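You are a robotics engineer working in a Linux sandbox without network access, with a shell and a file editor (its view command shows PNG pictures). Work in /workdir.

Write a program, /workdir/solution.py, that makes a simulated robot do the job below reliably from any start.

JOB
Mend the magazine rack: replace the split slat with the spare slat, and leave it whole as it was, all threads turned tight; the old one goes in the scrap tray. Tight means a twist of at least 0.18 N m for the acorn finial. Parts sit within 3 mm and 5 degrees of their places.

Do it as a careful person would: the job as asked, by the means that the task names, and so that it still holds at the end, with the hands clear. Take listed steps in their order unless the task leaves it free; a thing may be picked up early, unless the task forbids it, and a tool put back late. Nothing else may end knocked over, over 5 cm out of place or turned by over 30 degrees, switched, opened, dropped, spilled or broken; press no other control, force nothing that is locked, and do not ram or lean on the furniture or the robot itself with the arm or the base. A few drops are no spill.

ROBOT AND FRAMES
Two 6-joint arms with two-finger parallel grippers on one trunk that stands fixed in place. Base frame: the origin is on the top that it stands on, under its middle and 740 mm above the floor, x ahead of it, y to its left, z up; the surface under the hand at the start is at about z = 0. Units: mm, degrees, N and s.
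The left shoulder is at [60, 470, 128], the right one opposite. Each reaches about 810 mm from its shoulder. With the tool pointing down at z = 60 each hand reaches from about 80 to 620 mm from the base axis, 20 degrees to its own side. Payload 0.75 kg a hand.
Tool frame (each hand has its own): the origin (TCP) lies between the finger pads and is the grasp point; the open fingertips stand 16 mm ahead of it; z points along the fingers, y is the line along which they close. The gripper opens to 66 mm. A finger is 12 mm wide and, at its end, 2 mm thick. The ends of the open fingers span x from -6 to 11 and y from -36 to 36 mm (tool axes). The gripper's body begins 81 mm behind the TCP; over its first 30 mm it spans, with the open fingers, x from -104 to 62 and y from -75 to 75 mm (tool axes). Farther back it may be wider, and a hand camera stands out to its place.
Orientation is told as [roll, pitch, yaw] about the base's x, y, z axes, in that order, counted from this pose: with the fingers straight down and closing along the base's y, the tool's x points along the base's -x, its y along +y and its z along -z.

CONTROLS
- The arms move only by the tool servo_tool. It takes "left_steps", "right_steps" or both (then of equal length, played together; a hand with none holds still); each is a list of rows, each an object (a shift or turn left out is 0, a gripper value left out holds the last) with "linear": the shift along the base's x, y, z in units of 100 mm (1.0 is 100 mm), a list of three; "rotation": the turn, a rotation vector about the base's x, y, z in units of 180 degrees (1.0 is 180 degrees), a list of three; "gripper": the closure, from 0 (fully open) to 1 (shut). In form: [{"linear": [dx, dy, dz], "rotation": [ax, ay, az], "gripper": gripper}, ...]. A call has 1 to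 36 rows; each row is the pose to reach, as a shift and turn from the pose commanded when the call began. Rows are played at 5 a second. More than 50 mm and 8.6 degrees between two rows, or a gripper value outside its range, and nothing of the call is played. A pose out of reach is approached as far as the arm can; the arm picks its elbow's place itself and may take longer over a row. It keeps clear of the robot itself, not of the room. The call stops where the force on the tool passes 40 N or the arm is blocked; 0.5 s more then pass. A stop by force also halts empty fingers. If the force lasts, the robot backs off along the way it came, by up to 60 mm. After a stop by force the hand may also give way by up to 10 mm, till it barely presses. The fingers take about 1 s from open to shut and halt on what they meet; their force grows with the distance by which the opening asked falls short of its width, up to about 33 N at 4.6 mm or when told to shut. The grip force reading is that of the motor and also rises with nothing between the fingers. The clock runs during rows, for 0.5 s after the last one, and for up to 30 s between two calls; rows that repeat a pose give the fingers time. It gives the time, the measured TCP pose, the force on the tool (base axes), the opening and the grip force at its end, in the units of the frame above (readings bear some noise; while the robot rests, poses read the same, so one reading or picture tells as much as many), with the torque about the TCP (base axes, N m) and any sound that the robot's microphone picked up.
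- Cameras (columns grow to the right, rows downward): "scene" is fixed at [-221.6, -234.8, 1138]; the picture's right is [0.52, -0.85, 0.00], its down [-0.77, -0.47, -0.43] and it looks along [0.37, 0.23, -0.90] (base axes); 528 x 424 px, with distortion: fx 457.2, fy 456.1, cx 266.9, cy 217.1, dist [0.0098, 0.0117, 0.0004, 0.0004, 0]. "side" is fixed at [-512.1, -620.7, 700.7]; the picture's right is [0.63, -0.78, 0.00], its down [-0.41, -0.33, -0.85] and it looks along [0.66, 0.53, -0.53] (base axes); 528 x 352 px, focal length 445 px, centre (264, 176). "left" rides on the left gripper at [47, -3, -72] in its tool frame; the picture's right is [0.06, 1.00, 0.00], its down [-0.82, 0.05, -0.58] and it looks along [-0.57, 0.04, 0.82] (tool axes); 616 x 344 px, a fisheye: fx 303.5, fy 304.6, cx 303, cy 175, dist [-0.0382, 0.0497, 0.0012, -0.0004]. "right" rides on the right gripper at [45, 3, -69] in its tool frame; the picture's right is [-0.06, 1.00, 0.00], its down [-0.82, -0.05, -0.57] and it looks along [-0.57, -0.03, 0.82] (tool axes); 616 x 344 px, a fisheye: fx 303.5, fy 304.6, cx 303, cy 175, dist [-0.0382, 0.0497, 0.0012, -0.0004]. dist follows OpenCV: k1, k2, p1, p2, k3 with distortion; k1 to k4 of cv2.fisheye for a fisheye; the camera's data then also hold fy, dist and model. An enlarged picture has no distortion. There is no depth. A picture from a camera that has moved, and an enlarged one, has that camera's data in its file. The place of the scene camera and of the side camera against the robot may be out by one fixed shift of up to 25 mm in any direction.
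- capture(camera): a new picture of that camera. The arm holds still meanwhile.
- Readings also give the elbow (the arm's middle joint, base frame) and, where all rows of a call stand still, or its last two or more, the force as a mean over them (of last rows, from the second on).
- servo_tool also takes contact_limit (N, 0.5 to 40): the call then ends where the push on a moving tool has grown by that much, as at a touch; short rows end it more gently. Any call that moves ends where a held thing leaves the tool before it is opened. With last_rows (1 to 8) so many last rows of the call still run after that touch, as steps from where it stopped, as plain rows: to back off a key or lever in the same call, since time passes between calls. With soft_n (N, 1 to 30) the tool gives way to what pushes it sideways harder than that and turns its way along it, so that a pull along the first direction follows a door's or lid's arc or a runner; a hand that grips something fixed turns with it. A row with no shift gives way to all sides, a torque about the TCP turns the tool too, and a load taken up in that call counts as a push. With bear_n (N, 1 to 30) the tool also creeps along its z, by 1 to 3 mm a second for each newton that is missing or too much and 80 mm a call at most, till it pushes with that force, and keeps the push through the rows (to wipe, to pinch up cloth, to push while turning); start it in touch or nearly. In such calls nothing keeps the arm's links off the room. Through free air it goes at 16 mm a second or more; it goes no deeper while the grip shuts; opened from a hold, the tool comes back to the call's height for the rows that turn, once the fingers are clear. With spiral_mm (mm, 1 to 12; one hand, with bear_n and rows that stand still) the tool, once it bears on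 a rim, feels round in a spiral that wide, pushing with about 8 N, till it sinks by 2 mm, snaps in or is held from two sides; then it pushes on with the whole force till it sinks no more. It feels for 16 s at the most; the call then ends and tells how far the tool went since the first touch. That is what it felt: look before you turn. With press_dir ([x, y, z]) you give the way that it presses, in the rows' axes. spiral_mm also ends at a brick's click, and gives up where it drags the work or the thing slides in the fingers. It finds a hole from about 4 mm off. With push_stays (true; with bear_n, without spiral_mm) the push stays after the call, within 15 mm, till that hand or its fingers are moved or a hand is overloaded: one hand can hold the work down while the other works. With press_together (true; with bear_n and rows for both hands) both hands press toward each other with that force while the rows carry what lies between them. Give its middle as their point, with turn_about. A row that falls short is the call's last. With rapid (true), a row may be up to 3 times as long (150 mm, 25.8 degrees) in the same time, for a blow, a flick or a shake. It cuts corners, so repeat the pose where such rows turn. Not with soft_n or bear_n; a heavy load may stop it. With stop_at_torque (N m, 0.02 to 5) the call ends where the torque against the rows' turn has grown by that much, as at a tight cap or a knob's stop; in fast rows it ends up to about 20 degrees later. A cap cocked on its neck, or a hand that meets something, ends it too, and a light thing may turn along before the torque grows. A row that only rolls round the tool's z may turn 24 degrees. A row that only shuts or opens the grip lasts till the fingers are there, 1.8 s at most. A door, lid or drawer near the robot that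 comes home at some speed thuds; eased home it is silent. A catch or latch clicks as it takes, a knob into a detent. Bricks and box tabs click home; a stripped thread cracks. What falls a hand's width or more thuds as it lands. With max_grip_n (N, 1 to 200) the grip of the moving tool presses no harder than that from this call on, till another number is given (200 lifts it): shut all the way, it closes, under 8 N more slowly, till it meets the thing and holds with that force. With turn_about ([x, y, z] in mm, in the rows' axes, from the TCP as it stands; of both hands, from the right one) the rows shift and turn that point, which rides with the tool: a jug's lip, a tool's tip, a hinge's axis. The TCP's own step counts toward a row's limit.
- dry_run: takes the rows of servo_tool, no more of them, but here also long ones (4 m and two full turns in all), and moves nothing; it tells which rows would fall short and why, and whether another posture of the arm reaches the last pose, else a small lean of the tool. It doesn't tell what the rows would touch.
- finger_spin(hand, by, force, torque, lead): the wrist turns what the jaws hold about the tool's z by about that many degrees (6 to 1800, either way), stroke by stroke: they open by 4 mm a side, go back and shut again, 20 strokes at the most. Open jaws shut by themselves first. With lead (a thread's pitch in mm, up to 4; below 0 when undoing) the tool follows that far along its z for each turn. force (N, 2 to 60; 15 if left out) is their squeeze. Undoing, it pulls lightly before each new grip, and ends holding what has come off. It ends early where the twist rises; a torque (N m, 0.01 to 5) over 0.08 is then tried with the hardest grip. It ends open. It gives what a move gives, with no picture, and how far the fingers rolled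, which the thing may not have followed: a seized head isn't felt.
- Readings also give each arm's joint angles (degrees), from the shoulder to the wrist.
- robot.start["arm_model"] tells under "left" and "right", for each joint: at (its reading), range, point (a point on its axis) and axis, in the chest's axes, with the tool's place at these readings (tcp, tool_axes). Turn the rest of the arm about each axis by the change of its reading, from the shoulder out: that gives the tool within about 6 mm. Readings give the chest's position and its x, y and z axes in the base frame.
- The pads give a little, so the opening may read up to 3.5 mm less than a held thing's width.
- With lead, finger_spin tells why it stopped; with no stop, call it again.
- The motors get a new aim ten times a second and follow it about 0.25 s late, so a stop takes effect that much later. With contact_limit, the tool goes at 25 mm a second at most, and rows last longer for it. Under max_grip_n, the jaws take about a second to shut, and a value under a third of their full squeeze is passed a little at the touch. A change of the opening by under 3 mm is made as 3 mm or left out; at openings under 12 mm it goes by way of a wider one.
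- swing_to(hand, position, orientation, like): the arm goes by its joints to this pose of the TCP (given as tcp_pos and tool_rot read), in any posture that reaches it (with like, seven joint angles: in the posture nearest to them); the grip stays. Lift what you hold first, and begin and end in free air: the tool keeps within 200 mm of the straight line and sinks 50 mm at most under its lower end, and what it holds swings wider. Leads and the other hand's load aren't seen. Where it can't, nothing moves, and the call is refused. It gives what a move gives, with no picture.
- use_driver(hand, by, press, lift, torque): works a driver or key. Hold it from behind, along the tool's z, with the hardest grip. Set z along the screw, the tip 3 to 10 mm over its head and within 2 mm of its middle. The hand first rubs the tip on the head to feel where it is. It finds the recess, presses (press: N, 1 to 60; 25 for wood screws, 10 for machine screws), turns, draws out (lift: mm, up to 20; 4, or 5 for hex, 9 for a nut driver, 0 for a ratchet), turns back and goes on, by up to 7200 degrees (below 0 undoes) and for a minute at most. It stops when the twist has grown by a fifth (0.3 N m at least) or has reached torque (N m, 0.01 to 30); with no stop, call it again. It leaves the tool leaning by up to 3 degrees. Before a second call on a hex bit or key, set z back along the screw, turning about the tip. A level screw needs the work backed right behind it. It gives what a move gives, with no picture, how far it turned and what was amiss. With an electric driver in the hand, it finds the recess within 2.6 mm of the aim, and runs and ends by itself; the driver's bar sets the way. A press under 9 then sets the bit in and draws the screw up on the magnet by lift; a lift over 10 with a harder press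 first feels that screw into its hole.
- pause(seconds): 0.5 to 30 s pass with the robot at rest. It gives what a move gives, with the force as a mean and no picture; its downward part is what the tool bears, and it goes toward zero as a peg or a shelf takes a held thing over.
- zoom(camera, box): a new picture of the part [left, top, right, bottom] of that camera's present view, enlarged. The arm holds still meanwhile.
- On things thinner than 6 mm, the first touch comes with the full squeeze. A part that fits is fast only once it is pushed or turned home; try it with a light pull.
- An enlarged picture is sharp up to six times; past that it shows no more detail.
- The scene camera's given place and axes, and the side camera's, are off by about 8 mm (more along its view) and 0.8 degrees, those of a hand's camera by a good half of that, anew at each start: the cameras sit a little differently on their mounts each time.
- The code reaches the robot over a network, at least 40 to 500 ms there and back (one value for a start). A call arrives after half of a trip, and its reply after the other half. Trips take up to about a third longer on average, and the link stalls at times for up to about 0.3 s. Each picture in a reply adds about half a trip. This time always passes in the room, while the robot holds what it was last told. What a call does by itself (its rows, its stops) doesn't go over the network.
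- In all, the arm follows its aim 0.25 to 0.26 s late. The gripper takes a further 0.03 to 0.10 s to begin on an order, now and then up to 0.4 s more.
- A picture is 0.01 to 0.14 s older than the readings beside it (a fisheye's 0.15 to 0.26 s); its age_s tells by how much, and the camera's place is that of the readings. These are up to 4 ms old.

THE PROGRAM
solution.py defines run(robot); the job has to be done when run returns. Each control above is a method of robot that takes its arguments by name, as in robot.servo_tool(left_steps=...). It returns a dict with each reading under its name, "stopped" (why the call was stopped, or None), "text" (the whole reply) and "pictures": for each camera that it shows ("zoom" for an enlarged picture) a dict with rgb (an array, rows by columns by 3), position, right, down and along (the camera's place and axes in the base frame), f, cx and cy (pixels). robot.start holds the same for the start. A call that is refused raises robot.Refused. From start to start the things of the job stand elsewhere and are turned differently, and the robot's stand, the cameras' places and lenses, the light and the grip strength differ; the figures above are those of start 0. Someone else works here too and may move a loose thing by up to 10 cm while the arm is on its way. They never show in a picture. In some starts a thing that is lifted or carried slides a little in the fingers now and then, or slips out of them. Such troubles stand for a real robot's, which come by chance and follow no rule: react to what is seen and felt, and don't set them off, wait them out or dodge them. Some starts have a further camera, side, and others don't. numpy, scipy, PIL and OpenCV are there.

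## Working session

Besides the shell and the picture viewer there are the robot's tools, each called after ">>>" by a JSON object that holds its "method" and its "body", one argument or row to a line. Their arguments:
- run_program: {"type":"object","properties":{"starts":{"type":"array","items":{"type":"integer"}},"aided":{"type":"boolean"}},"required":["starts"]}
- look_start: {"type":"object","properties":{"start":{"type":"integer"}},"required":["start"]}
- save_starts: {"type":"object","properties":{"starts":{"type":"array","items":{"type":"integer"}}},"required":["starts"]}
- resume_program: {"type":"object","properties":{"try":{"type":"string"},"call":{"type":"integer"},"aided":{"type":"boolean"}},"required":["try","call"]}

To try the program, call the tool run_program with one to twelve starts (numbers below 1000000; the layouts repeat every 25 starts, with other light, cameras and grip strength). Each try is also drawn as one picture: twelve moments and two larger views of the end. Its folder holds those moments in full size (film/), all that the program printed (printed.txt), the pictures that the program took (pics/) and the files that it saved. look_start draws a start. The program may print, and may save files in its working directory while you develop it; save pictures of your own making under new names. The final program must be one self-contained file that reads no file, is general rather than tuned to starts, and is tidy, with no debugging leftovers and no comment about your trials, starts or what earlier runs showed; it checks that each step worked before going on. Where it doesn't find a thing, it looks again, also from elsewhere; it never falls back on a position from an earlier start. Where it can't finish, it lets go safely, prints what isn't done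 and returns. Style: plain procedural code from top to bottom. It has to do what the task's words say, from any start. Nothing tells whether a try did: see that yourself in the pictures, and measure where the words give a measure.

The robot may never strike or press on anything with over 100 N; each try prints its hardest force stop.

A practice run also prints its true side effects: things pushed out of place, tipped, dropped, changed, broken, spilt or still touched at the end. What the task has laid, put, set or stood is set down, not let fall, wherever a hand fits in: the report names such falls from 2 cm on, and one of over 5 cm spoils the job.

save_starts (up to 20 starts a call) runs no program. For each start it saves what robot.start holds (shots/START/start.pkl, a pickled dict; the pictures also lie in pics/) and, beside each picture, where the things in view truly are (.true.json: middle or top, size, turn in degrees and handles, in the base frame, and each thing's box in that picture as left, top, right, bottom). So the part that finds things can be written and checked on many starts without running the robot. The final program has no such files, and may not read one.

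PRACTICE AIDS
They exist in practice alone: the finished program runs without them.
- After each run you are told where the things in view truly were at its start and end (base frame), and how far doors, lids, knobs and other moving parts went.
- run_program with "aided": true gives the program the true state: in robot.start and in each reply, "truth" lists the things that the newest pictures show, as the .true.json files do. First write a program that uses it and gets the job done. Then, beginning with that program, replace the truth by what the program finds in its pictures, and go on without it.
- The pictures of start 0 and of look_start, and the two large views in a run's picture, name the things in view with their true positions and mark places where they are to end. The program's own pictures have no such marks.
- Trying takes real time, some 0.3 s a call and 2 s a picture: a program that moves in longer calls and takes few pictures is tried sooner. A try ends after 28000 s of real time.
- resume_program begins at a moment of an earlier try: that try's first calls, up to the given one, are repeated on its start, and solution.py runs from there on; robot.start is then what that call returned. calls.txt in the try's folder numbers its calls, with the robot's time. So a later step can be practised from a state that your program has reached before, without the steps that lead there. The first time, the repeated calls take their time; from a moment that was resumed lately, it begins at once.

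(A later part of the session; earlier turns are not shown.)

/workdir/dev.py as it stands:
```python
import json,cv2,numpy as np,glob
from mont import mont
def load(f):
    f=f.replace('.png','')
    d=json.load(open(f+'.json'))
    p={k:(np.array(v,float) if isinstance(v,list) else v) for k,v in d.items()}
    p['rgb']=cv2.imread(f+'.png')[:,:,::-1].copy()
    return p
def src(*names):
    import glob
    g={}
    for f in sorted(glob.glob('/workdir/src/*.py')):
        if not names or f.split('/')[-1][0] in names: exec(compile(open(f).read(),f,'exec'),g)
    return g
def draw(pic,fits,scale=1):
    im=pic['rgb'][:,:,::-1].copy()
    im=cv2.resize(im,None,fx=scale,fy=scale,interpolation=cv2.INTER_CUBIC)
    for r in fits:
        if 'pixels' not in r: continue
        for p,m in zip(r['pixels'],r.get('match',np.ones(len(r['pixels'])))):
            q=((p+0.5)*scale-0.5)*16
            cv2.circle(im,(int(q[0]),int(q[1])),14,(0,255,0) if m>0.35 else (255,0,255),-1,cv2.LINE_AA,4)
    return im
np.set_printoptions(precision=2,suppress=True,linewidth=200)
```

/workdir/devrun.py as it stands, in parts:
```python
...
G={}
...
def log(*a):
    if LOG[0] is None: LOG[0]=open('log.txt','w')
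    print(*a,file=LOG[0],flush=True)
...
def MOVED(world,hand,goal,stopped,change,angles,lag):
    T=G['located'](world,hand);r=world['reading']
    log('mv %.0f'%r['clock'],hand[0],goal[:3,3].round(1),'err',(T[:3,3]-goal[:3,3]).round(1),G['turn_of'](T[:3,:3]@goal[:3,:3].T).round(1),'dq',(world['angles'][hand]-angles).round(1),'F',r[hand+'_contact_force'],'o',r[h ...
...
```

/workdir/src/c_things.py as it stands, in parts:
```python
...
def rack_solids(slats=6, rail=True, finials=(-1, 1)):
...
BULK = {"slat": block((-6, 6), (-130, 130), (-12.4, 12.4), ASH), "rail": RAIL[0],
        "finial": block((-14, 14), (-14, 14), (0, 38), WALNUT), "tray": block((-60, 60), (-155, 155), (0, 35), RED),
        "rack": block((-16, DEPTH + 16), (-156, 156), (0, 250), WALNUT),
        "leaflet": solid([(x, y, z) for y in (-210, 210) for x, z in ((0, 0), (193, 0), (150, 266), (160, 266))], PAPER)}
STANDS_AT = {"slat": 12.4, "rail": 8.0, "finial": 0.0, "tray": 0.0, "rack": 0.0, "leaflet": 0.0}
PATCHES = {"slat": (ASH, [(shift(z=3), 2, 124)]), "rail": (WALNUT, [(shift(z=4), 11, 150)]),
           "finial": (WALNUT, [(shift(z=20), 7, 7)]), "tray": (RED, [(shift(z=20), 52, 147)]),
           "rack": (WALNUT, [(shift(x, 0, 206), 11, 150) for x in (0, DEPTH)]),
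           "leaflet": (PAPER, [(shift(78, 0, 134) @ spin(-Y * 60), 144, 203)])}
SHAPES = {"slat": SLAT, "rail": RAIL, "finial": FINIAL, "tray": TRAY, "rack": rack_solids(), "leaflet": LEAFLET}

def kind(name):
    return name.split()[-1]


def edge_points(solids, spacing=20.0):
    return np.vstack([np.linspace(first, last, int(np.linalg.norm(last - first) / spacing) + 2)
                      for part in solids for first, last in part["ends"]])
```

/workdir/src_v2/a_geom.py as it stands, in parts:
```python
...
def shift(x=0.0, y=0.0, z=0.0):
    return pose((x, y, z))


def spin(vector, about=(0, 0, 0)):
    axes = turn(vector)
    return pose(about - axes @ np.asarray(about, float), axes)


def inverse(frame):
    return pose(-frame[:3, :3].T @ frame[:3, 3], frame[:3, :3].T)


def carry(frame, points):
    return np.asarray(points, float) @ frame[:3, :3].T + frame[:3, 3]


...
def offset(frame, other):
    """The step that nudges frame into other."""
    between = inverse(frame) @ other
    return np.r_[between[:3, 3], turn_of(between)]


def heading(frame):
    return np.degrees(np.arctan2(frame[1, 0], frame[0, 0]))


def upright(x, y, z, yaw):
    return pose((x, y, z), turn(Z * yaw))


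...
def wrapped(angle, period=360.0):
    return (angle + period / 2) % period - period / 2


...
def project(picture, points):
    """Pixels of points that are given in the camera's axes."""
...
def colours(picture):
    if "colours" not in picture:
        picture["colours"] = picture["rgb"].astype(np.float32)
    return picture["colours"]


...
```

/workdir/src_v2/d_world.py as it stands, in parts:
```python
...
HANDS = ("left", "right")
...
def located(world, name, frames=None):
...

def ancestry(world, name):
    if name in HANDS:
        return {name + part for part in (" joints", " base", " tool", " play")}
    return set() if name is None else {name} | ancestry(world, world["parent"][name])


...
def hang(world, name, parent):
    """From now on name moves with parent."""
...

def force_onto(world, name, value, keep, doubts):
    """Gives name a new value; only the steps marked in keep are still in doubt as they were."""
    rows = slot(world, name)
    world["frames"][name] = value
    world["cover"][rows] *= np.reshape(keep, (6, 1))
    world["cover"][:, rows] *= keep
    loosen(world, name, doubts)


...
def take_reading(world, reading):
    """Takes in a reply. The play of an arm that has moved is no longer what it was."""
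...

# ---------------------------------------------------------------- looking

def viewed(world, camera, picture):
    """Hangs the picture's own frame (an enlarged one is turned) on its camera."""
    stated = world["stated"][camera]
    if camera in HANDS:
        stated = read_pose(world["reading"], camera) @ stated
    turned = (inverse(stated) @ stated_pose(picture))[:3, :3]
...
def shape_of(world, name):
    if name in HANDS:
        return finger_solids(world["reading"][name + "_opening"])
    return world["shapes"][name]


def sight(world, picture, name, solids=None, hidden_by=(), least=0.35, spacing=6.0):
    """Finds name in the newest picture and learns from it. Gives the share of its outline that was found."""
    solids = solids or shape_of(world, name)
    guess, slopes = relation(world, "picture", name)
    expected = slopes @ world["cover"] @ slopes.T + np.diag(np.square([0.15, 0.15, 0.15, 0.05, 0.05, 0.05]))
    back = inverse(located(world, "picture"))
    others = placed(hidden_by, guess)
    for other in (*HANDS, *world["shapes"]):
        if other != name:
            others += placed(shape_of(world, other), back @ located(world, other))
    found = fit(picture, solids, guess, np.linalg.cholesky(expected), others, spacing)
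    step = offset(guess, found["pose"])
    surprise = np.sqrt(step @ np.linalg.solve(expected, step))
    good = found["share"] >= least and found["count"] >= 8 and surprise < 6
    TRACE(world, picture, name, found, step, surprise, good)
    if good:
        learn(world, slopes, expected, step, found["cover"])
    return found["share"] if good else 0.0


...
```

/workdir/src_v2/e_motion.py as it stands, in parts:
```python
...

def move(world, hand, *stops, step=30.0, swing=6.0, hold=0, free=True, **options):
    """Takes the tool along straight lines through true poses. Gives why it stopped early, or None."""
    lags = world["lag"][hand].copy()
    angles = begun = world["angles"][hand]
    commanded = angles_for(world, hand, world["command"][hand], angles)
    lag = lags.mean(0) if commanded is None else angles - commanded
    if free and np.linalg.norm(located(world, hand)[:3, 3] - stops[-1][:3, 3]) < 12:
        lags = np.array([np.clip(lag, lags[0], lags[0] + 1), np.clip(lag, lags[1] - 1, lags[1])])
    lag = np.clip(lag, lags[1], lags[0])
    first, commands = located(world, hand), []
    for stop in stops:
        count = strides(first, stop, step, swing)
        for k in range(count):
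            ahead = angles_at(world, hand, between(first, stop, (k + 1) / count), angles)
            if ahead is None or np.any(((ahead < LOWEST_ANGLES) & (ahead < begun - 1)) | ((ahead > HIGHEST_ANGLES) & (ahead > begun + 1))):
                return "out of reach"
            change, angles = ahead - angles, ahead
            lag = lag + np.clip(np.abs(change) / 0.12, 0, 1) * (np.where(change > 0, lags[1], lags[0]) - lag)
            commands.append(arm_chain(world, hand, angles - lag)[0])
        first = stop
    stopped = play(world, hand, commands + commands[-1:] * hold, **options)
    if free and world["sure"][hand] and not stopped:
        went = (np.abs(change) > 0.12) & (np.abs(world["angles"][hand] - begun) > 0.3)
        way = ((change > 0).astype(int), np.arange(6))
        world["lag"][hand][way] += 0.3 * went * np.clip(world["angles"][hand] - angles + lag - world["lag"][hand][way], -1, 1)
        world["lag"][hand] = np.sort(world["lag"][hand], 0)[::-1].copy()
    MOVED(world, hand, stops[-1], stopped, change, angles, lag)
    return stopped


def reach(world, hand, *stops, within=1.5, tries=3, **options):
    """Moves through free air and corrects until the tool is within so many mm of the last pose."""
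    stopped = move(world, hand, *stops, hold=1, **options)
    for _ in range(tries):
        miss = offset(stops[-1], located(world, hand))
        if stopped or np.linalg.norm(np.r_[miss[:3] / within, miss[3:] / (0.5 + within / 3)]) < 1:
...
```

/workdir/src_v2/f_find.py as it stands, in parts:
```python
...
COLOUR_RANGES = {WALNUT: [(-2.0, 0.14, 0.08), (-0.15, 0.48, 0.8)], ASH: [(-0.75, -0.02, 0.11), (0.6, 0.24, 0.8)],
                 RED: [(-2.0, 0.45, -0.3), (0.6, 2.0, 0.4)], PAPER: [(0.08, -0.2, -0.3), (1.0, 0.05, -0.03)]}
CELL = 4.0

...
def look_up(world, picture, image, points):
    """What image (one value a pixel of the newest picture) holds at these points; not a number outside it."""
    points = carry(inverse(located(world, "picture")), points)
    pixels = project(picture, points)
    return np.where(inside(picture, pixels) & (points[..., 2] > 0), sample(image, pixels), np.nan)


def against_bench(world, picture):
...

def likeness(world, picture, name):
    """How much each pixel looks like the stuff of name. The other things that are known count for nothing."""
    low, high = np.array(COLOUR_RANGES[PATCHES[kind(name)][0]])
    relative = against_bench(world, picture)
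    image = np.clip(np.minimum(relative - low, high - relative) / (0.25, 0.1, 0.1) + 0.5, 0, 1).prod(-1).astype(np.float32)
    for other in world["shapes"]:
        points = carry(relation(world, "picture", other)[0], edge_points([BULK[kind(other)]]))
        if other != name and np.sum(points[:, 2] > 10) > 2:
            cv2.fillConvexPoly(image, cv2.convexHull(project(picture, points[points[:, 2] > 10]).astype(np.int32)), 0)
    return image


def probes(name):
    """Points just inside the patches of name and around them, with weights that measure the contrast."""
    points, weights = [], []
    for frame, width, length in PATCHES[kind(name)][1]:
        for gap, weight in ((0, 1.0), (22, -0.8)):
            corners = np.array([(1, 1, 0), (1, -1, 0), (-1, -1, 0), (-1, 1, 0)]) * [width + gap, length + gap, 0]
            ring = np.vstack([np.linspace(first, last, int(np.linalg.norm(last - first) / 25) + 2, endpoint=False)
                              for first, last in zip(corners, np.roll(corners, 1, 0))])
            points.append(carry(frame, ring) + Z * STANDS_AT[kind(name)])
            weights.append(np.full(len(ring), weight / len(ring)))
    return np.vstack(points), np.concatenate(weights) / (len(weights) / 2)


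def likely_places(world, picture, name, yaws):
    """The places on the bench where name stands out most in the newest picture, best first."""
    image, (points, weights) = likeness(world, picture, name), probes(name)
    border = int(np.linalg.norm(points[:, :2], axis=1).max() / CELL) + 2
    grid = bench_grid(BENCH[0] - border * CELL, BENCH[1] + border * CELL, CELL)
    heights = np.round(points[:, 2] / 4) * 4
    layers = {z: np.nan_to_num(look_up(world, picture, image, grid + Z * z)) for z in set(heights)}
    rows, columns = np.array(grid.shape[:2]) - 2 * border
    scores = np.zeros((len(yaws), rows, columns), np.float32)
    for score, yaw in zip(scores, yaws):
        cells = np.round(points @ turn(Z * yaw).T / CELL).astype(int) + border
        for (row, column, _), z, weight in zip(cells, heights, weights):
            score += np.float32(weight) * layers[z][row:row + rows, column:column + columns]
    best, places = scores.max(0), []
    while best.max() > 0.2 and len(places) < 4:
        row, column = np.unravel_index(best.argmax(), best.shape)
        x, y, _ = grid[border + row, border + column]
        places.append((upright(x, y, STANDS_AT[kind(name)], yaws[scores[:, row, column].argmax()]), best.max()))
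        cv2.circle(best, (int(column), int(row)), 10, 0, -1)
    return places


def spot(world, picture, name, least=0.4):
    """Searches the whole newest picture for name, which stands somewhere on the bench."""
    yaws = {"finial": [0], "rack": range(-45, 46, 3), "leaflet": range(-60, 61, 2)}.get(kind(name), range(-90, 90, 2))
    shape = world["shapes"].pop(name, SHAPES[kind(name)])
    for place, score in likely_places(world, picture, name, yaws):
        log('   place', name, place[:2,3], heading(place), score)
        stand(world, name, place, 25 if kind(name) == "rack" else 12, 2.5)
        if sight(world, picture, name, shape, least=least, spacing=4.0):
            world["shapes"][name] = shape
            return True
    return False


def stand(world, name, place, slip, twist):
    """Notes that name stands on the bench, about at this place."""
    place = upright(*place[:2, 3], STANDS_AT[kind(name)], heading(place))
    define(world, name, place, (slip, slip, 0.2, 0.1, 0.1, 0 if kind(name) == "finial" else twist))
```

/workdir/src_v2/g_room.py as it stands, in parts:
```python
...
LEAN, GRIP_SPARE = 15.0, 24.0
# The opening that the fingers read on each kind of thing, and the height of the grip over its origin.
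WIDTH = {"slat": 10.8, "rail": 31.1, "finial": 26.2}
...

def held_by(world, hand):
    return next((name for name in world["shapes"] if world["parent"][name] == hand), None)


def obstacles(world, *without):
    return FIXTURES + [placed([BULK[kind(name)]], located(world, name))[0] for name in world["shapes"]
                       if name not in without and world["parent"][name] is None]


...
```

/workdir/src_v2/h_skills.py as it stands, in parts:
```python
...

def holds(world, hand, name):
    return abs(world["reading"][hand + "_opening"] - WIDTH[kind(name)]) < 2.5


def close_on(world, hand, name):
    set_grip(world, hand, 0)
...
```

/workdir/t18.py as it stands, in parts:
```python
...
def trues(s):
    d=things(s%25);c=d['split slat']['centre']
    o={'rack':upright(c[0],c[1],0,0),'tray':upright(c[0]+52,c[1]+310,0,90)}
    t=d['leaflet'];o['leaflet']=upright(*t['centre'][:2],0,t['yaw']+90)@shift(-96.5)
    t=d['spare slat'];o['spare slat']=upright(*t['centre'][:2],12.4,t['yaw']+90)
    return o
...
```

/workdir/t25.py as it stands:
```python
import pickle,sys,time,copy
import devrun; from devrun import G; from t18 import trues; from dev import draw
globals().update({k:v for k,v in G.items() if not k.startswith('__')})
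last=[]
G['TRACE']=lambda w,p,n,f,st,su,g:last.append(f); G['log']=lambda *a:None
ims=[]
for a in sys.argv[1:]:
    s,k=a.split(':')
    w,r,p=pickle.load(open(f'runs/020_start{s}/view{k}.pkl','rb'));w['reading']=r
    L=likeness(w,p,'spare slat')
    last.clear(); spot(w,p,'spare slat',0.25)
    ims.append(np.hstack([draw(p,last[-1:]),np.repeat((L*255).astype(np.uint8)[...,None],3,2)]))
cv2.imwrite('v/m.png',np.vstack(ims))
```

View /workdir/v/m.png

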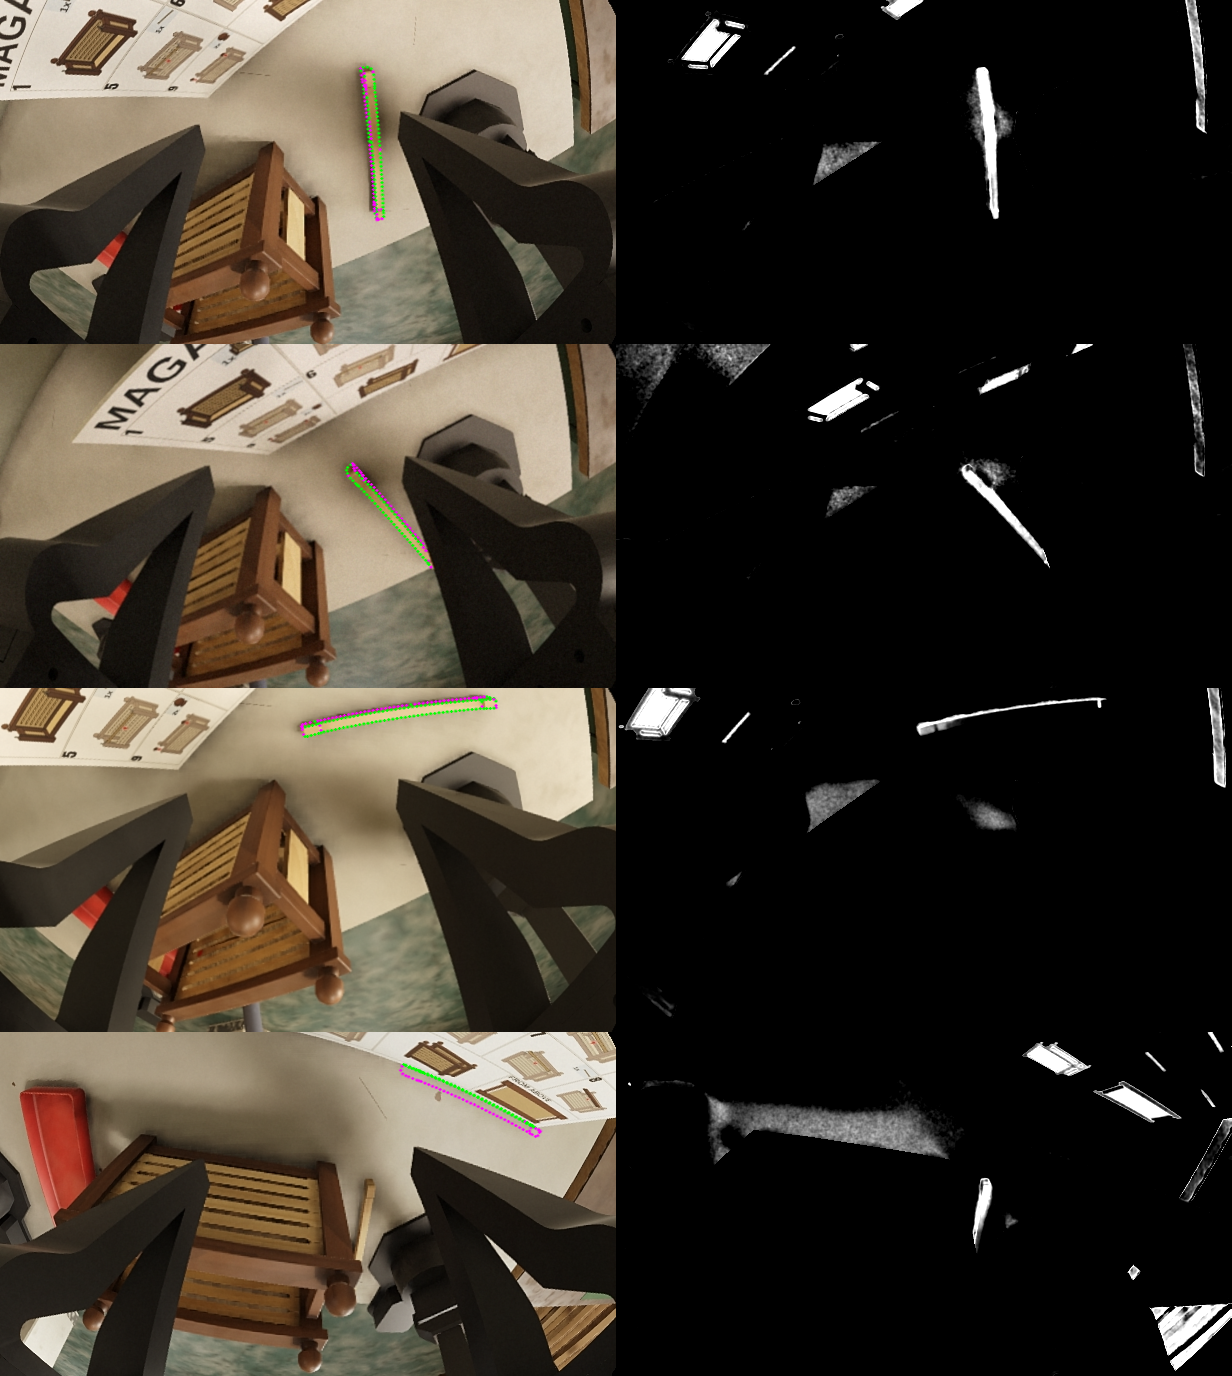

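```bash
cd /workdir; cat > t26.py <<'E'
import pickle,sys
import devrun; from devrun import G; from t18 import trues
globals().update({k:v for k,v in G.items() if not k.startswith('__')})
G['TRACE']=lambda *a:0; G['log']=lambda *a:None
for s in (1,4,5,8,9,12,16,17,21,23):
    w,r,p=pickle.load(open(f'runs/020_start{s}/view5.pkl','rb'));w['reading']=r
    spot(w,p,'spare slat',0.25); R=against_bench(w,p)
    pts=carry(located(w,'spare slat'),[(0,y,9.4) for y in range(-100,101,10)])
    f=lambda pts,im:np.array([look_up(w,p,im[...,k].copy(),pts) for k in range(3)]).T
    v=f(pts,R); b=f(pts+located(w,'spare slat')[:3,0]*25-Z*20,R)
    print(s,'rgb',np.nanmedian(f(pts,colours(p)),0).round(),'top',np.nanmedian(v,0),np.nanmin(v,0),np.nanmax(v,0),'bench',np.nanmedian(b,0))
E
python3 t26.py
```

```text
1 rgb [185. 144.  91.] top [-0.04  0.12  0.24] [-0.29  0.04  0.15] [0.18 0.18 0.34] bench [-0.09  0.02  0.04]
4 rgb [180. 153. 104.] top [0.09 0.07 0.18] [-0.42  0.03  0.14] [0.18 0.21 0.33] bench [-0.33  0.03  0.02]
5 rgb [231. 205. 154.] top [ 0.4  -0.01  0.02] [ 0.28 -0.01 -0.  ] [0.41 0.04 0.12] bench [ 0.29 -0.04 -0.07]
8 rgb [195. 153. 101.] top [-0.06  0.1   0.23] [-0.13  0.08  0.19] [0.03 0.13 0.26] bench [-0.19  0.02  0.03]
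9 rgb [234. 206. 148.] top [0.16 0.04 0.14] [-0.16 -0.    0.03] [0.28 0.15 0.28] bench [ 0.07 -0.   -0.  ]
12 rgb [215. 177. 118.] top [0.12 0.07 0.17] [-0.38  0.03  0.13] [0.21 0.2  0.34] bench [-0.01  0.01  0.  ]
16 rgb [206. 168. 114.] top [0.11 0.07 0.17] [-0.33  0.05  0.12] [0.15 0.21 0.32] bench [-0.51  0.04  0.01]
17 rgb [176. 147.  95.] top [0.22 0.06 0.16] [0.11 0.05 0.14] [0.25 0.13 0.23] bench [ 0.13 -0.01 -0.04]
21 rgb [170. 137.  94.] top [-0.08  0.12  0.24] [-0.37  0.04  0.15] [0.14 0.2  0.35] bench [-0.17  0.02  0.03]
23 rgb [176. 139.  88.] top [0.01 0.11 0.21] [-0.35  0.06  0.15] [0.19 0.23 0.34] bench [-0.38  0.04  0.06]
```

```bash
cd /workdir; ls runs/020_start5/pics | grep png | tr '\n' ' '; python3 - <<'E'
import glob,cv2,numpy as np
fs=[f for f in sorted(glob.glob('/workdir/runs/020_start5/pics/*_right.png'))][2:6]
cv2.imwrite('v/m.png',np.vstack([np.hstack([cv2.imread(f) for f in fs[k:k+2]]) for k in (0,2)]))
E
```

```text
000_left.png 000_right.png 000_scene.png 000_side.png 001_scene.png 003_left.png 006_left.png 008_left.png 011_left.png 013_left.png 017_right.png 020_right.png 022_right.png 025_right.png 027_right.png 032_left.png 034_left.png 037_left.png 040_left.png 042_left.png 047_right.png 049_right.png 052_right.png 055_right.png 057_right.png 
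```

View /workdir/v/m.png

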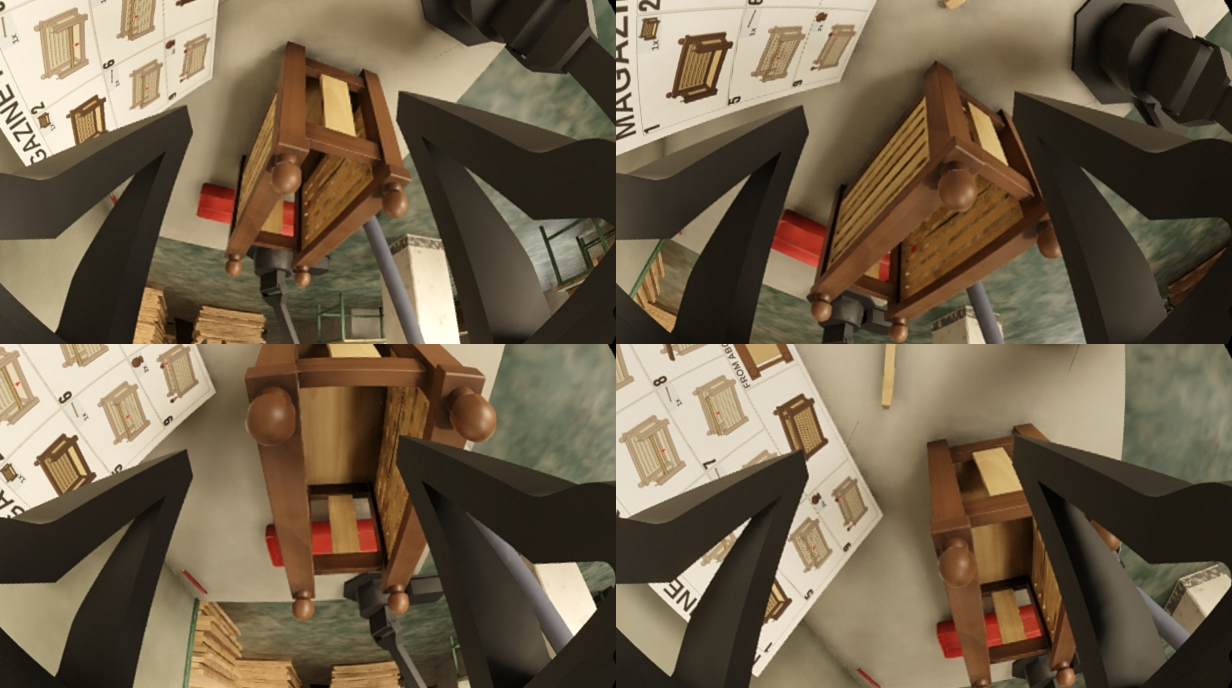

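```bash
cd /workdir; python3 - <<'E'
import re
def sub(f,a,b,c=1):
    s=open(f).read(); assert a in s,(f,a); open(f,'w').write(s.replace(a,b,c))
def cut(f,a,b,new):
    s=open(f).read(); i=s.index(a); j=s.index(b,i) if b else len(s); open(f,'w').write(s[:i]+new+s[j:])
# ---- world
f='src/d_world.py'
sub(f,'''def sight(world, picture, name, solids=None, hidden_by=(), least=0.35, spacing=6.0):''','''def sight(world, picture, name, solids=None, hidden_by=(), least=0.35, spacing=6.0):''')
sub(f,'''    expected = slopes @ world["cover"] @ slopes.T + np.diag(np.square([0.15, 0.15, 0.15, 0.05, 0.05, 0.05]))
''','''    end_on = kind(name) in BARS and world["parent"]["picture"] == f"{world['parent'][name]} camera"
    expected = slopes @ world["cover"] @ slopes.T + np.diag(np.square(END_ON_BLUR if end_on else BLUR))
''')
sub(f,'''# ---------------------------------------------------------------- looking

''','''# ---------------------------------------------------------------- looking

# What one picture cannot tell: at best, and of a bar that is seen end on from the hand that holds it.
BLUR, END_ON_BLUR = (0.15, 0.15, 0.15, 0.05, 0.05, 0.05), (0.15, 1.0, 1.0, 1.0, 1.0, 0.08)


''')
sub(f,'''def ancestry(world, name):''','''def held_by(world, hand):
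    return next((name for name in world["shapes"] if world["parent"][name] == hand), None)


def ancestry(world, name):''')
sub(f,'''def force_onto(''','''def lose_track(world, name):
    """Only the last place of name is known from now on."""
    hang(world, name, None)
    world["shapes"].pop(name, None)


def force_onto(''')
sub('src/c_things.py','''SHAPES = {''','''BARS = ("slat", "rail")
# The opening that the fingers read on each kind of part, and the height of the grip over its origin.
WIDTH = {"slat": 10.8, "rail": 31.1, "finial": 26.2}
GRIP_HEIGHT = {"slat": 8.0, "rail": 10.5, "finial": 25.0}
SHAPES = {''')
# ---- motion
f='src/e_motion.py'
sub(f,'''    MOVED(world, hand, stops[-1], stopped, change, angles, lag)
    return stopped
''','''    MOVED(world, hand, stops[-1], stopped, change, angles, lag)
    name = held_by(world, hand)
    if name and stopped:
        take_reading(world, world["robot"].pause(seconds=1))
    if name and not holds(world, hand, name):
        lose_track(world, name)
        raise LookupError(f"the {name} slipped out of the fingers")
    return stopped
''')
sub(f,'''def move(world, hand''','''def holds(world, hand, name):
    return abs(world["reading"][hand + "_opening"] - WIDTH[kind(name)]) < 2.5


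def move(world, hand''')
# ---- find
f='src/f_find.py'
cut(f,'def likeness(','def probes(','''def likeness(world, picture, name):
    """How much each pixel looks like the stuff of name; not a number where another thing or a hand shows."""
    stuff = PATCHES[kind(name)][0]
    low, high = np.array(COLOUR_RANGES[stuff])
    relative = against_bench(world, picture)
    if stuff == ASH:  # Pale wood loses its colour in strong light.
        relative += np.clip(relative[..., :1], 0, 0.5) * (0, 0.15, 0.3)
    image = np.clip(np.minimum(relative - low, high - relative) / (0.25, 0.1, 0.1) + 0.5, 0, 1).prod(-1).astype(np.float32)
    covers = [(other, BULK[kind(other)]) for other in world["shapes"] if other != name]
    for other, part in covers + [(hand, part) for hand in HANDS for part in shape_of(world, hand)]:
        points = carry(inverse(located(world, "picture")) @ located(world, other), edge_points([part], 8))
        points = points[points[:, 2] > 0.3 * np.linalg.norm(points, axis=1)]
        if len(points) > 2:
            cv2.fillConvexPoly(image, cv2.convexHull(project(picture, points).astype(np.int32)), np.nan)
    return image


''')
sub(f,'''def likely_places(world, picture, name, yaws):
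    """The places on the bench where name stands out most in the newest picture, best first."""
    image, (points, weights) = likeness(world, picture, name), probes(name)
''','''def likely_places(world, picture, image, name):
    """The places on the bench where name stands out most in its likeness, best first."""
    yaws = {"finial": [0], "rack": range(-45, 46, 3), "leaflet": range(-60, 61, 2)}.get(kind(name), range(-90, 90, 2))
    points, weights = probes(name)
''')
sub(f,'''            points.append(carry(frame, ring) + Z * STANDS_AT[kind(name)])''','''            points.append(carry(frame, ring))''')
sub(f,'''    heights = np.round(points[:, 2] / 4) * 4''','''    heights = np.round((points[:, 2] + STANDS_AT[kind(name)]) / 4) * 4''')
sub(f,'''        places.append((upright(x, y, STANDS_AT[kind(name)], yaws[scores[:, row, column].argmax()]), best.max()))''','''        places.append(upright(x, y, 0, yaws[scores[:, row, column].argmax()]))''')
cut(f,'def spot(','def stand(','''def contrast(world, picture, image, name):
    points, weights = probes(name)
    return np.nan_to_num(look_up(world, picture, image, carry(located(world, name), points))) @ weights


def slid_along(world, picture, image, name):
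    """How far a bar lies along its own length from where it is thought to be."""
    if kind(name) not in BARS:
        return 0.0
    _, length, height = BULK[kind(name)]["ends"].max((0, 1))
    ys, slides = np.arange(-320, 321, 2.0), np.arange(-140, 141, 2.0)
    line = look_up(world, picture, image, carry(located(world, name), np.outer(ys, Y) + Z * (height - 1.5)))
    scores = (np.abs(ys - slides[:, None]) < length) @ np.nan_to_num(line - 0.35) - 0.02 * np.abs(slides)
    return slides[scores.argmax()]


def spot(world, picture, name):
    """Searches the whole newest picture for name, which stands somewhere on the bench."""
    before = located(world, name) if name in world["frames"] else None
    shape = world["shapes"].pop(name, SHAPES[kind(name)])
    shape = rack_solids(**world["built"]) if name == "rack" else shape
    image, least = likeness(world, picture, name), LEAST_SHARE[kind(name)]
    for place in likely_places(world, picture, image, name):
        if before is not None and kind(name) in BARS and place[:3, 1] @ before[:3, 1] < 0:
            place = place @ spin(Z * 180)
        stand(world, name, place, 25 if name == "rack" else 12, 2.5)
        trial = dict(world, frames=dict(world["frames"]), cover=world["cover"].copy())
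        if not sight(trial, picture, name, shape, least=least - 0.1, spacing=4.0):
            continue
        stand(trial, name, located(trial, name) @ shift(y=slid_along(trial, picture, image, name)), 4, 1)
        log('   place', name, located(trial, name)[:2, 3], heading(located(trial, name)), contrast(trial, picture, image, name))
        if contrast(trial, picture, image, name) > 0.4:
            stand(world, name, located(trial, name), *((12, 1.5) if name == "rack" else (5, 1)))
            if sight(world, picture, name, shape, least=least, spacing=4.0):
                world["shapes"][name] = shape
                return True
    if before is not None:
        stand(world, name, before, 50, 20)
    return False


def still_there(world, picture, name):
    """Whether the newest picture shows name about where it was; its place is then improved."""
    if not sight(world, picture, name, least=LEAST_SHARE[kind(name)] - 0.05):
        return False
    image = likeness(world, picture, name)
    log('   there', name, slid_along(world, picture, image, name), contrast(world, picture, image, name))
    return abs(slid_along(world, picture, image, name)) < 12 and contrast(world, picture, image, name) > 0.15


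''')
sub(f,'CELL = 4.0','''# The share of its outline that has to show before a thing counts as found.
LEAST_SHARE = {"slat": 0.35, "rail": 0.4, "finial": 0.4, "tray": 0.45, "rack": 0.4, "leaflet": 0.55}
CELL = 4.0''')
f='src/g_room.py'
cut(f,'# The opening that the fingers read','def obstacles(','\n\n')
E
sed -n 1,16p src/g_room.py; cat t21.py
```

```text
# ---------------------------------------------------------------- where there is room

FIXTURES = [lathed([(45, 0), (45, 400)], ROBOT, 8)] + [
    part for side in (-1, 1) for part in placed(
        [lathed([(105, 0), (105, 25)], ROBOT, 12), lathed([(75, 0), (75, 170)], ROBOT, 12)], shift(60, side * 470))]
WORK_AREA = np.array([[20.0, -480.0], [500.0, 460.0]])
RACK_FOOT = edge_points([block((-14, DEPTH + 14), (-150, 150), (0, 30), WALNUT)], 10)
LEAN, GRIP_SPARE = 15.0, 24.0


def obstacles(world, *without):
    return FIXTURES + [placed([BULK[kind(name)]], located(world, name))[0] for name in world["shapes"]
                       if name not in without and world["parent"][name] is None]

import pickle,sys,time,os
os.makedirs('/tmp/o',exist_ok=True)
import devrun; from devrun import G; from t18 import trues
globals().update({k:v for k,v in G.items() if not k.startswith('__')})
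for s in map(int,sys.argv[1:]):
    class R: start=pickle.load(open(f'/workdir/shots/{s}/start.pkl','rb'))
    os.chdir('/workdir');T=trues(s);os.chdir('/tmp/o');log('START',s)
    w=new_world(R);t0=time.time();out=[]
    for n in ('rack','tray','leaflet','spare slat'):
        ok=0
        for c in ('scene','side'):
            if c not in R.start['pictures']: continue
            p=viewed(w,c,R.start['pictures'][c])
            if ok: sight(w,p,n)
            else: ok=spot(w,p,n) and c
        out.append((n,ok))
    txt=''
    for n,ok in out:
        if not ok: txt+=' | %s ---'%n;continue
        a=located(w,n);b=T[n]
        if n!='rack': a=T['rack']@inverse(located(w,'rack'))@a
        txt+=' | %s %s %s %.1f'%(n[:4],ok[:2],(a[:2,3]-b[:2,3]).round(0),wrapped(heading(a)-heading(b),180))
    print(s,'side' in R.start['pictures'],txt,'%.0fs'%(time.time()-t0),flush=True)
```

```bash
cd /workdir; cat > ed.py <<'E'
def sub(f,a,b,c=1):
    f='/workdir/src/'+f if '/' not in f else f
    s=open(f).read(); assert a in s,(f,a); open(f,'w').write(s.replace(a,b,c))
def cut(f,a,b,new):
    f='/workdir/src/'+f if '/' not in f else f
    s=open(f).read(); i=s.index(a); j=s.index(b,i) if b else len(s); open(f,'w').write(s[:i]+new+s[j:])
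E
python3 - <<'E'
from ed import *
cut('f_find.py','def spot(','def still_there(','''def spot(world, picture, name):
    """Searches the whole newest picture for name, which stands somewhere on the bench."""
    world["shapes"].pop(name, None)
    shape = rack_solids(**world["built"]) if name == "rack" else SHAPES[kind(name)]
    image, least = likeness(world, picture, name), LEAST_SHARE[kind(name)]
    for place in likely_places(world, picture, image, name):
        if name in world["frames"] and kind(name) in BARS and place[:3, 1] @ located(world, name)[:3, 1] < 0:
            place = place @ spin(Z * 180)
        for _ in range(2):
            trial = dict(world, frames=dict(world["frames"]), parent=dict(world["parent"]), cover=world["cover"].copy())
            stand(trial, name, place, 25 if name == "rack" else 12, 2.5)
            share = sight(trial, picture, name, shape, least=least - 0.1, spacing=4.0)
            slide = slid_along(trial, picture, image, name)
            place = located(trial, name) @ shift(y=slide)
            log('   place', name, place[:2, 3], heading(place), slide, contrast(trial, picture, image, name))
            if not share or abs(slide) < 8:
                break
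        if share >= least and abs(slide) < 12 and contrast(trial, picture, image, name) > 0.4:
            world.update(trial)
            world["shapes"][name] = shape
            return True
    return False


''')
E
cat > t24.py <<'E'
import pickle,sys,time,copy
import devrun; from devrun import G; from t18 import trues
globals().update({k:v for k,v in G.items() if not k.startswith('__')})
last=[]
G['TRACE']=lambda w,p,n,f,st,su,g:last.append((f['share'],f['count'])); G['log']=lambda *a:None
for s in map(int,sys.argv[1:]):
    T=trues(s);out=[]
    for name,ks in (('tray',(0,1,3,4,6)),('spare slat',(5,6,7,8,9,0,1)),('leaflet',(5,7,8,9))):
        o=name[:5]
        for k in ks:
            w,r,p=pickle.load(open(f'runs/020_start{s}/view{k}.pkl','rb'));w['reading']=r
            D=located(w,'rack')@inverse(T['rack'])
            if name!='leaflet': stand(w,'leaflet',D@T['leaflet'],3,1); w['shapes']['leaflet']=LEAFLET
            last.clear()
            if spot(w,p,name):
                e=offset(D@T[name],located(w,name)); o+=' [%d: %.2f c%.2f %.0f %.0f %.0f]'%(k,last[-1][0],contrast(w,p,likeness(w,p,name),name),e[0],e[1],wrapped(heading(located(w,name))-heading(T[name]),180))
        print(s,o,flush=True)
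E
time (python3 t24.py 1 4 5 8 9 > v/a.txt &  python3 t24.py 12 16 17 21 23 > v/b.txt; wait); cat v/a.txt v/b.txt | sort -k2,2 -s
```

```text
1 leafl
4 leafl
5 leafl
8 leafl
9 leafl
12 leafl
16 leafl
17 leafl
21 leafl
23 leafl
1 spare
4 spare
5 spare
8 spare [5: 0.53 c0.42 -0 -1 0] [9: 0.64 c0.58 3 -13 -0]
9 spare
12 spare
16 spare
17 spare
21 spare
23 spare
1 tray [3: 0.59 c0.41 1 -0 -1]
4 tray
5 tray
8 tray
9 tray
12 tray
16 tray
17 tray
21 tray
23 tray
real	0m33.073s
user	1m0.720s
sys	0m0.479s
```

```bash
cd /workdir; sed -i 's/(L\*255)/(np.nan_to_num(L,nan=0.35)*255)/; s/spot(w,p,.spare slat.,0.25)/spot(w,p,"spare slat")/' t25.py; python3 t25.py 1:5 5:5
```

```text
(no output)
```

View /workdir/v/m.png

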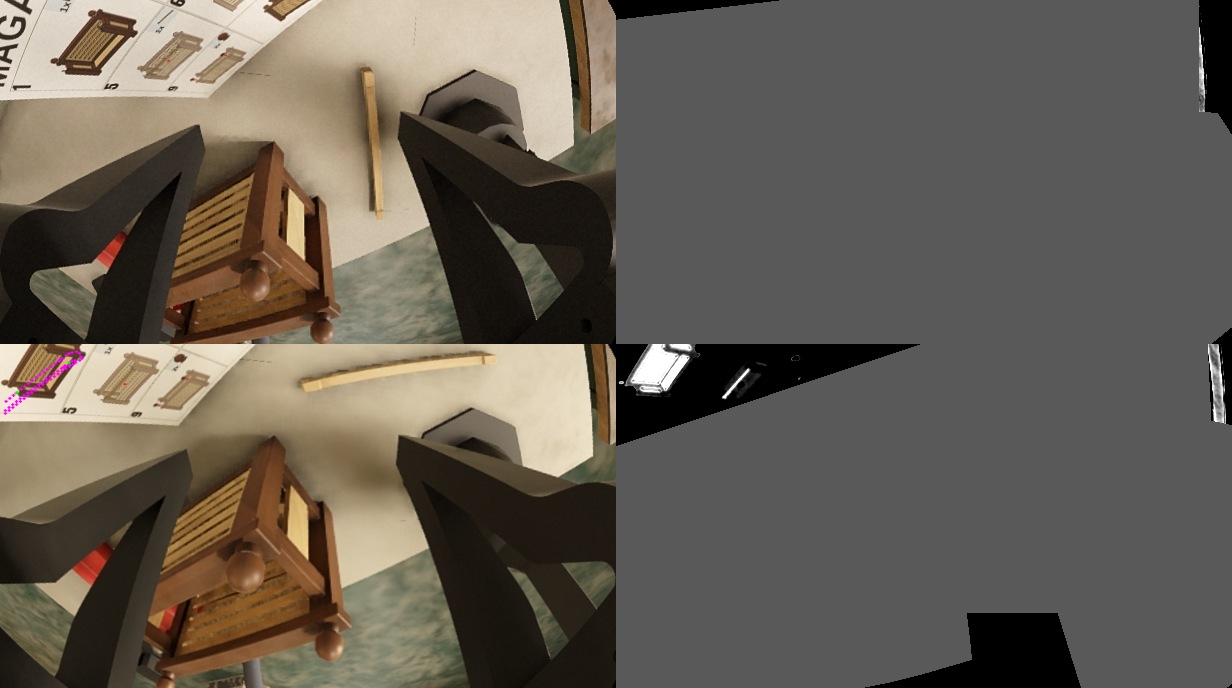

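```bash
cd /workdir; python3 - <<'E'
from ed import *
sub('f_find.py','for part in shape_of(world, hand)]:','for part in shape_of(world, hand)[:6]]:')
sub('f_find.py','another thing or a hand shows','another thing or a finger shows')
E
time (python3 t24.py 1 4 5 8 9 > v/a.txt &  python3 t24.py 12 16 17 21 23 > v/b.txt; wait); cat v/a.txt v/b.txt | sort -k2,2 -s
```

```text
1 leafl [9: 0.82 c0.55 -2 1 -0]
4 leafl [8: 0.84 c0.44 -2 0 -1] [9: 0.82 c0.51 -2 -1 0]
5 leafl [8: 0.85 c0.59 -1 -0 -0]
8 leafl [9: 0.81 c0.61 -3 1 -0]
9 leafl
12 leafl [8: 0.84 c0.52 -2 -2 -1] [9: 0.78 c0.62 -2 0 -0]
16 leafl [9: 0.83 c0.48 0 0 -0]
17 leafl [8: 0.84 c0.42 -2 0 0] [9: 0.64 c0.40 0 45 1]
21 leafl [9: 0.60 c0.42 -5 -85 -0]
23 leafl [8: 0.84 c0.54 1 2 -0] [9: 0.82 c0.48 -1 -1 0]
1 spare [5: 0.46 c0.98 1 -0 -0] [6: 0.72 c0.82 -4 1 0] [8: 0.69 c0.43 -0 1 -0]
4 spare [5: 0.41 c0.85 -0 13 -0] [6: 0.35 c0.48 1 10 -0]
5 spare [5: 0.41 c0.87 0 -0 -0] [8: 0.69 c0.42 -1 -51 0]
8 spare [5: 0.53 c1.00 -1 -2 0] [6: 0.69 c0.82 -0 -0 0] [9: 0.71 c0.73 3 -3 -0] [1: 0.55 c0.42 2 126 -2]
9 spare [5: 0.47 c0.80 0 2 0] [9: 0.63 c0.45 -0 8 0]
12 spare [5: 0.50 c0.97 -0 1 0] [6: 0.66 c0.52 -1 1 1]
16 spare [5: 0.37 c0.74 0 -13 -1] [6: 0.42 c1.00 -1 2 -1] [8: 0.49 c0.55 -3 -30 -1]
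17 spare [5: 0.72 c1.00 -1 -1 1] [6: 0.65 c0.99 -1 -1 1]
21 spare [5: 0.57 c0.94 -0 -0 0] [6: 0.72 c0.88 -2 4 0] [8: 0.73 c0.40 -2 0 0]
23 spare [5: 0.49 c0.86 0 -0 -0]
1 tray [0: 0.66 c0.92 -1 4 -0] [1: 0.69 c0.87 0 4 -0] [3: 0.59 c0.41 2 -2 -0]
4 tray [0: 0.70 c0.89 -2 5 0] [1: 0.68 c0.80 2 4 -0]
5 tray [0: 0.72 c0.92 -1 3 0] [1: 0.68 c0.91 0 3 -0] [3: 0.66 c0.42 1 -1 -0] [4: 0.63 c0.55 -1 2 -0]
8 tray [0: 0.70 c0.87 -1 4 0] [1: 0.72 c0.96 2 5 0] [3: 0.65 c0.58 3 2 1] [4: 0.64 c0.45 2 -1 -0]
9 tray [0: 0.72 c0.79 -6 2 1] [1: 0.70 c0.90 -0 4 0] [4: 0.62 c0.50 -1 0 -0] [6: 0.60 c0.40 4 3 1]
12 tray [0: 0.71 c0.88 -3 4 0] [1: 0.68 c0.79 1 4 -0]
16 tray [0: 0.69 c0.92 -1 3 -0] [1: 0.72 c0.86 1 3 0] [3: 0.59 c0.44 1 -0 -0]
17 tray [0: 0.65 c0.92 -2 2 0] [1: 0.72 c0.90 1 3 1] [3: 0.60 c0.50 2 -1 1]
21 tray [0: 0.68 c0.85 -2 3 0] [1: 0.70 c0.90 1 3 0] [3: 0.59 c0.45 2 -0 0]
23 tray [0: 0.73 c0.93 -1 3 0] [1: 0.69 c0.84 0 3 0] [4: 0.64 c0.50 -1 -1 -0]
real	0m52.959s
user	1m44.136s
sys	0m0.294s
```

```bash
cd /workdir; python3 - <<'E'
from ed import *
cut('f_find.py','# The share of its outline','CELL =','''# How much of its outline has to show, and how strongly its colour, before a thing counts as found.
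LEAST_SHARE = {"slat": 0.35, "rail": 0.4, "finial": 0.4, "tray": 0.45, "rack": 0.4, "leaflet": 0.5}
LEAST_CONTRAST = {"slat": 0.6, "rail": 0.6, "finial": 0.5, "tray": 0.6, "rack": 0.2, "leaflet": 0.2}
''')
sub('f_find.py','contrast(trial, picture, image, name) > 0.4:','contrast(trial, picture, image, name) > LEAST_CONTRAST[kind(name)]:')
sub('/workdir/t21.py',"('rack','tray','leaflet','spare slat')","('rack','leaflet')")
sub('/workdir/t21.py',"            else: ok=spot(w,p,n) and c","            else: ok=spot(w,p,n) and c+'%.2f'%contrast(w,p,likeness(w,p,n),n)")
sub('/workdir/t21.py',"ok[:2]","ok")
E
time (python3 t21.py $(seq 0 19) > v/a.txt &  python3 t21.py $(seq 20 39) > v/b.txt; wait); cat v/a.txt v/b.txt | cut -c1-90
```

```text
0 True  | rack scene0.71 [14. -0.] -0.4 | leaf scene0.34 [-1.  1.] 0.0 2s
1 True  | rack scene0.80 [-1. -7.] -0.0 | leaf scene0.68 [-3. -1.] 0.2 1s
2 True  | rack scene0.74 [-13.  17.] -0.1 | leaf scene0.67 [-2.  1.] -0.0 2s
3 True  | rack scene0.76 [ 1. 17.] 0.3 | leaf scene0.63 [-2.  2.] -0.2 2s
4 True  | rack scene0.72 [-5. -7.] -0.1 | leaf scene0.74 [-3.  2.] -0.4 2s
5 True  | rack scene0.71 [6. 8.] -0.3 | leaf scene0.51 [-2.  0.] 0.1 2s
6 True  | rack scene0.66 [-15.  -5.] -0.4 | leaf scene0.77 [-2.  1.] -0.1 2s
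7 True  | rack scene0.78 [-6.  6.] 0.1 | leaf scene0.76 [-2.  0.] -0.3 1s
8 True  | rack side0.56 [-25.  29.] 0.1 | leaf scene0.89 [-2.  6.] 1.0 3s
9 True  | rack scene0.75 [-4.  8.] -0.1 | leaf scene0.73 [-3.  1.] -0.2 2s
10 True  | rack scene0.64 [-14.   2.] -0.2 | leaf scene0.41 [-3.  0.] -0.1 2s
11 True  | rack scene0.58 [-9.  9.] 0.0 | leaf scene0.61 [-2. -2.] -0.1 2s
12 True  | rack scene0.78 [-11.  13.] 0.3 | leaf scene0.72 [-3.  1.] -0.6 2s
13 True  | rack scene0.65 [-4. 14.] -0.7 | leaf scene0.74 [-2. -0.] 0.1 2s
14 True  | rack scene0.65 [-4.  3.] -0.1 | leaf scene0.52 [-3. -0.] 0.0 2s
15 True  | rack scene0.78 [ 8. 11.] -0.4 | leaf scene0.84 [-2.  0.] -0.0 2s
16 True  | rack scene0.70 [-1. 16.] 0.3 | leaf scene0.57 [-2.  1.] 0.2 1s
17 True  | rack scene0.71 [ 5. -6.] 0.2 | leaf scene0.53 [-2.  0.] 0.4 2s
18 True  | rack scene0.75 [ -2. -10.] 0.1 | leaf scene0.79 [-3.  2.] -0.4 1s
19 True  | rack scene0.70 [10. 10.] 0.0 | leaf scene0.71 [-2.  1.] 0.0 1s
20 True  | rack scene0.52 [2. 5.] 0.0 | leaf scene0.69 [-1. -1.] -0.1 2s
21 True  | rack scene0.72 [-1.  7.] 0.0 | leaf scene0.39 [-2. -0.] -0.1 2s
22 True  | rack scene0.77 [  1. -13.] 0.3 | leaf scene0.70 [-2.  1.] -0.2 1s
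23 True  | rack scene0.66 [ 6. -2.] 0.1 | leaf scene0.79 [-2. -0.] -0.1 1s
24 True  | rack scene0.48 [17.  6.] -0.0 | leaf scene0.74 [-2. -1.] 0.1 2s
25 True  | rack scene0.69 [-5. 19.] 0.2 | leaf scene0.41 [-2.  2.] -0.2 1s
26 True  | rack scene0.78 [-8. 12.] 0.1 | leaf scene0.69 [-3. -0.] 0.2 1s
27 True  | rack scene0.77 [-8. -7.] -0.2 | leaf scene0.76 [-2.  1.] 0.0 2s
28 True  | rack scene0.57 [-21.   7.] -0.1 | leaf scene0.60 [-2.  1.] -0.1 2s
29 True  | rack scene0.74 [-11.  -7.] -0.2 | leaf scene0.60 [-2.  1.] -0.1 2s
30 True  | rack scene0.70 [-3. -6.] -0.0 | leaf scene0.64 [-3. -1.] 0.0 2s
31 True  | rack scene0.75 [-12.   3.] -0.2 | leaf scene0.64 [-2. -1.] -0.1 2s
32 True  | rack scene0.61 [14. 19.] -0.1 | leaf scene0.64 [-1. -2.] -0.5 2s
33 True  | rack scene0.74 [ -8. -13.] -0.3 | leaf scene0.72 [-4.  2.] -0.6 1s
34 True  | rack scene0.70 [-8. -2.] 0.4 | leaf scene0.68 [-4.  1.] -0.2 2s
35 True  | rack scene0.63 [-2.  3.] -0.1 | leaf scene0.49 [-3.  0.] -0.1 1s
36 True  | rack scene0.68 [-9. -1.] -0.4 | leaf side0.67 [1. 1.] 0.2 1s
37 True  | rack scene0.75 [ -4. -20.] -0.2 | leaf scene0.73 [-2.  1.] -0.7 2s
38 True  | rack scene0.60 [17.  5.] 0.1 | leaf scene0.80 [-1. -3.] 0.6 2s
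39 True  | rack scene0.74 [-2. 26.] -0.2 | leaf scene0.64 [-2.  2.] -0.1 1s
real	0m34.431s
user	1m5.999s
sys	0m0.803s
```

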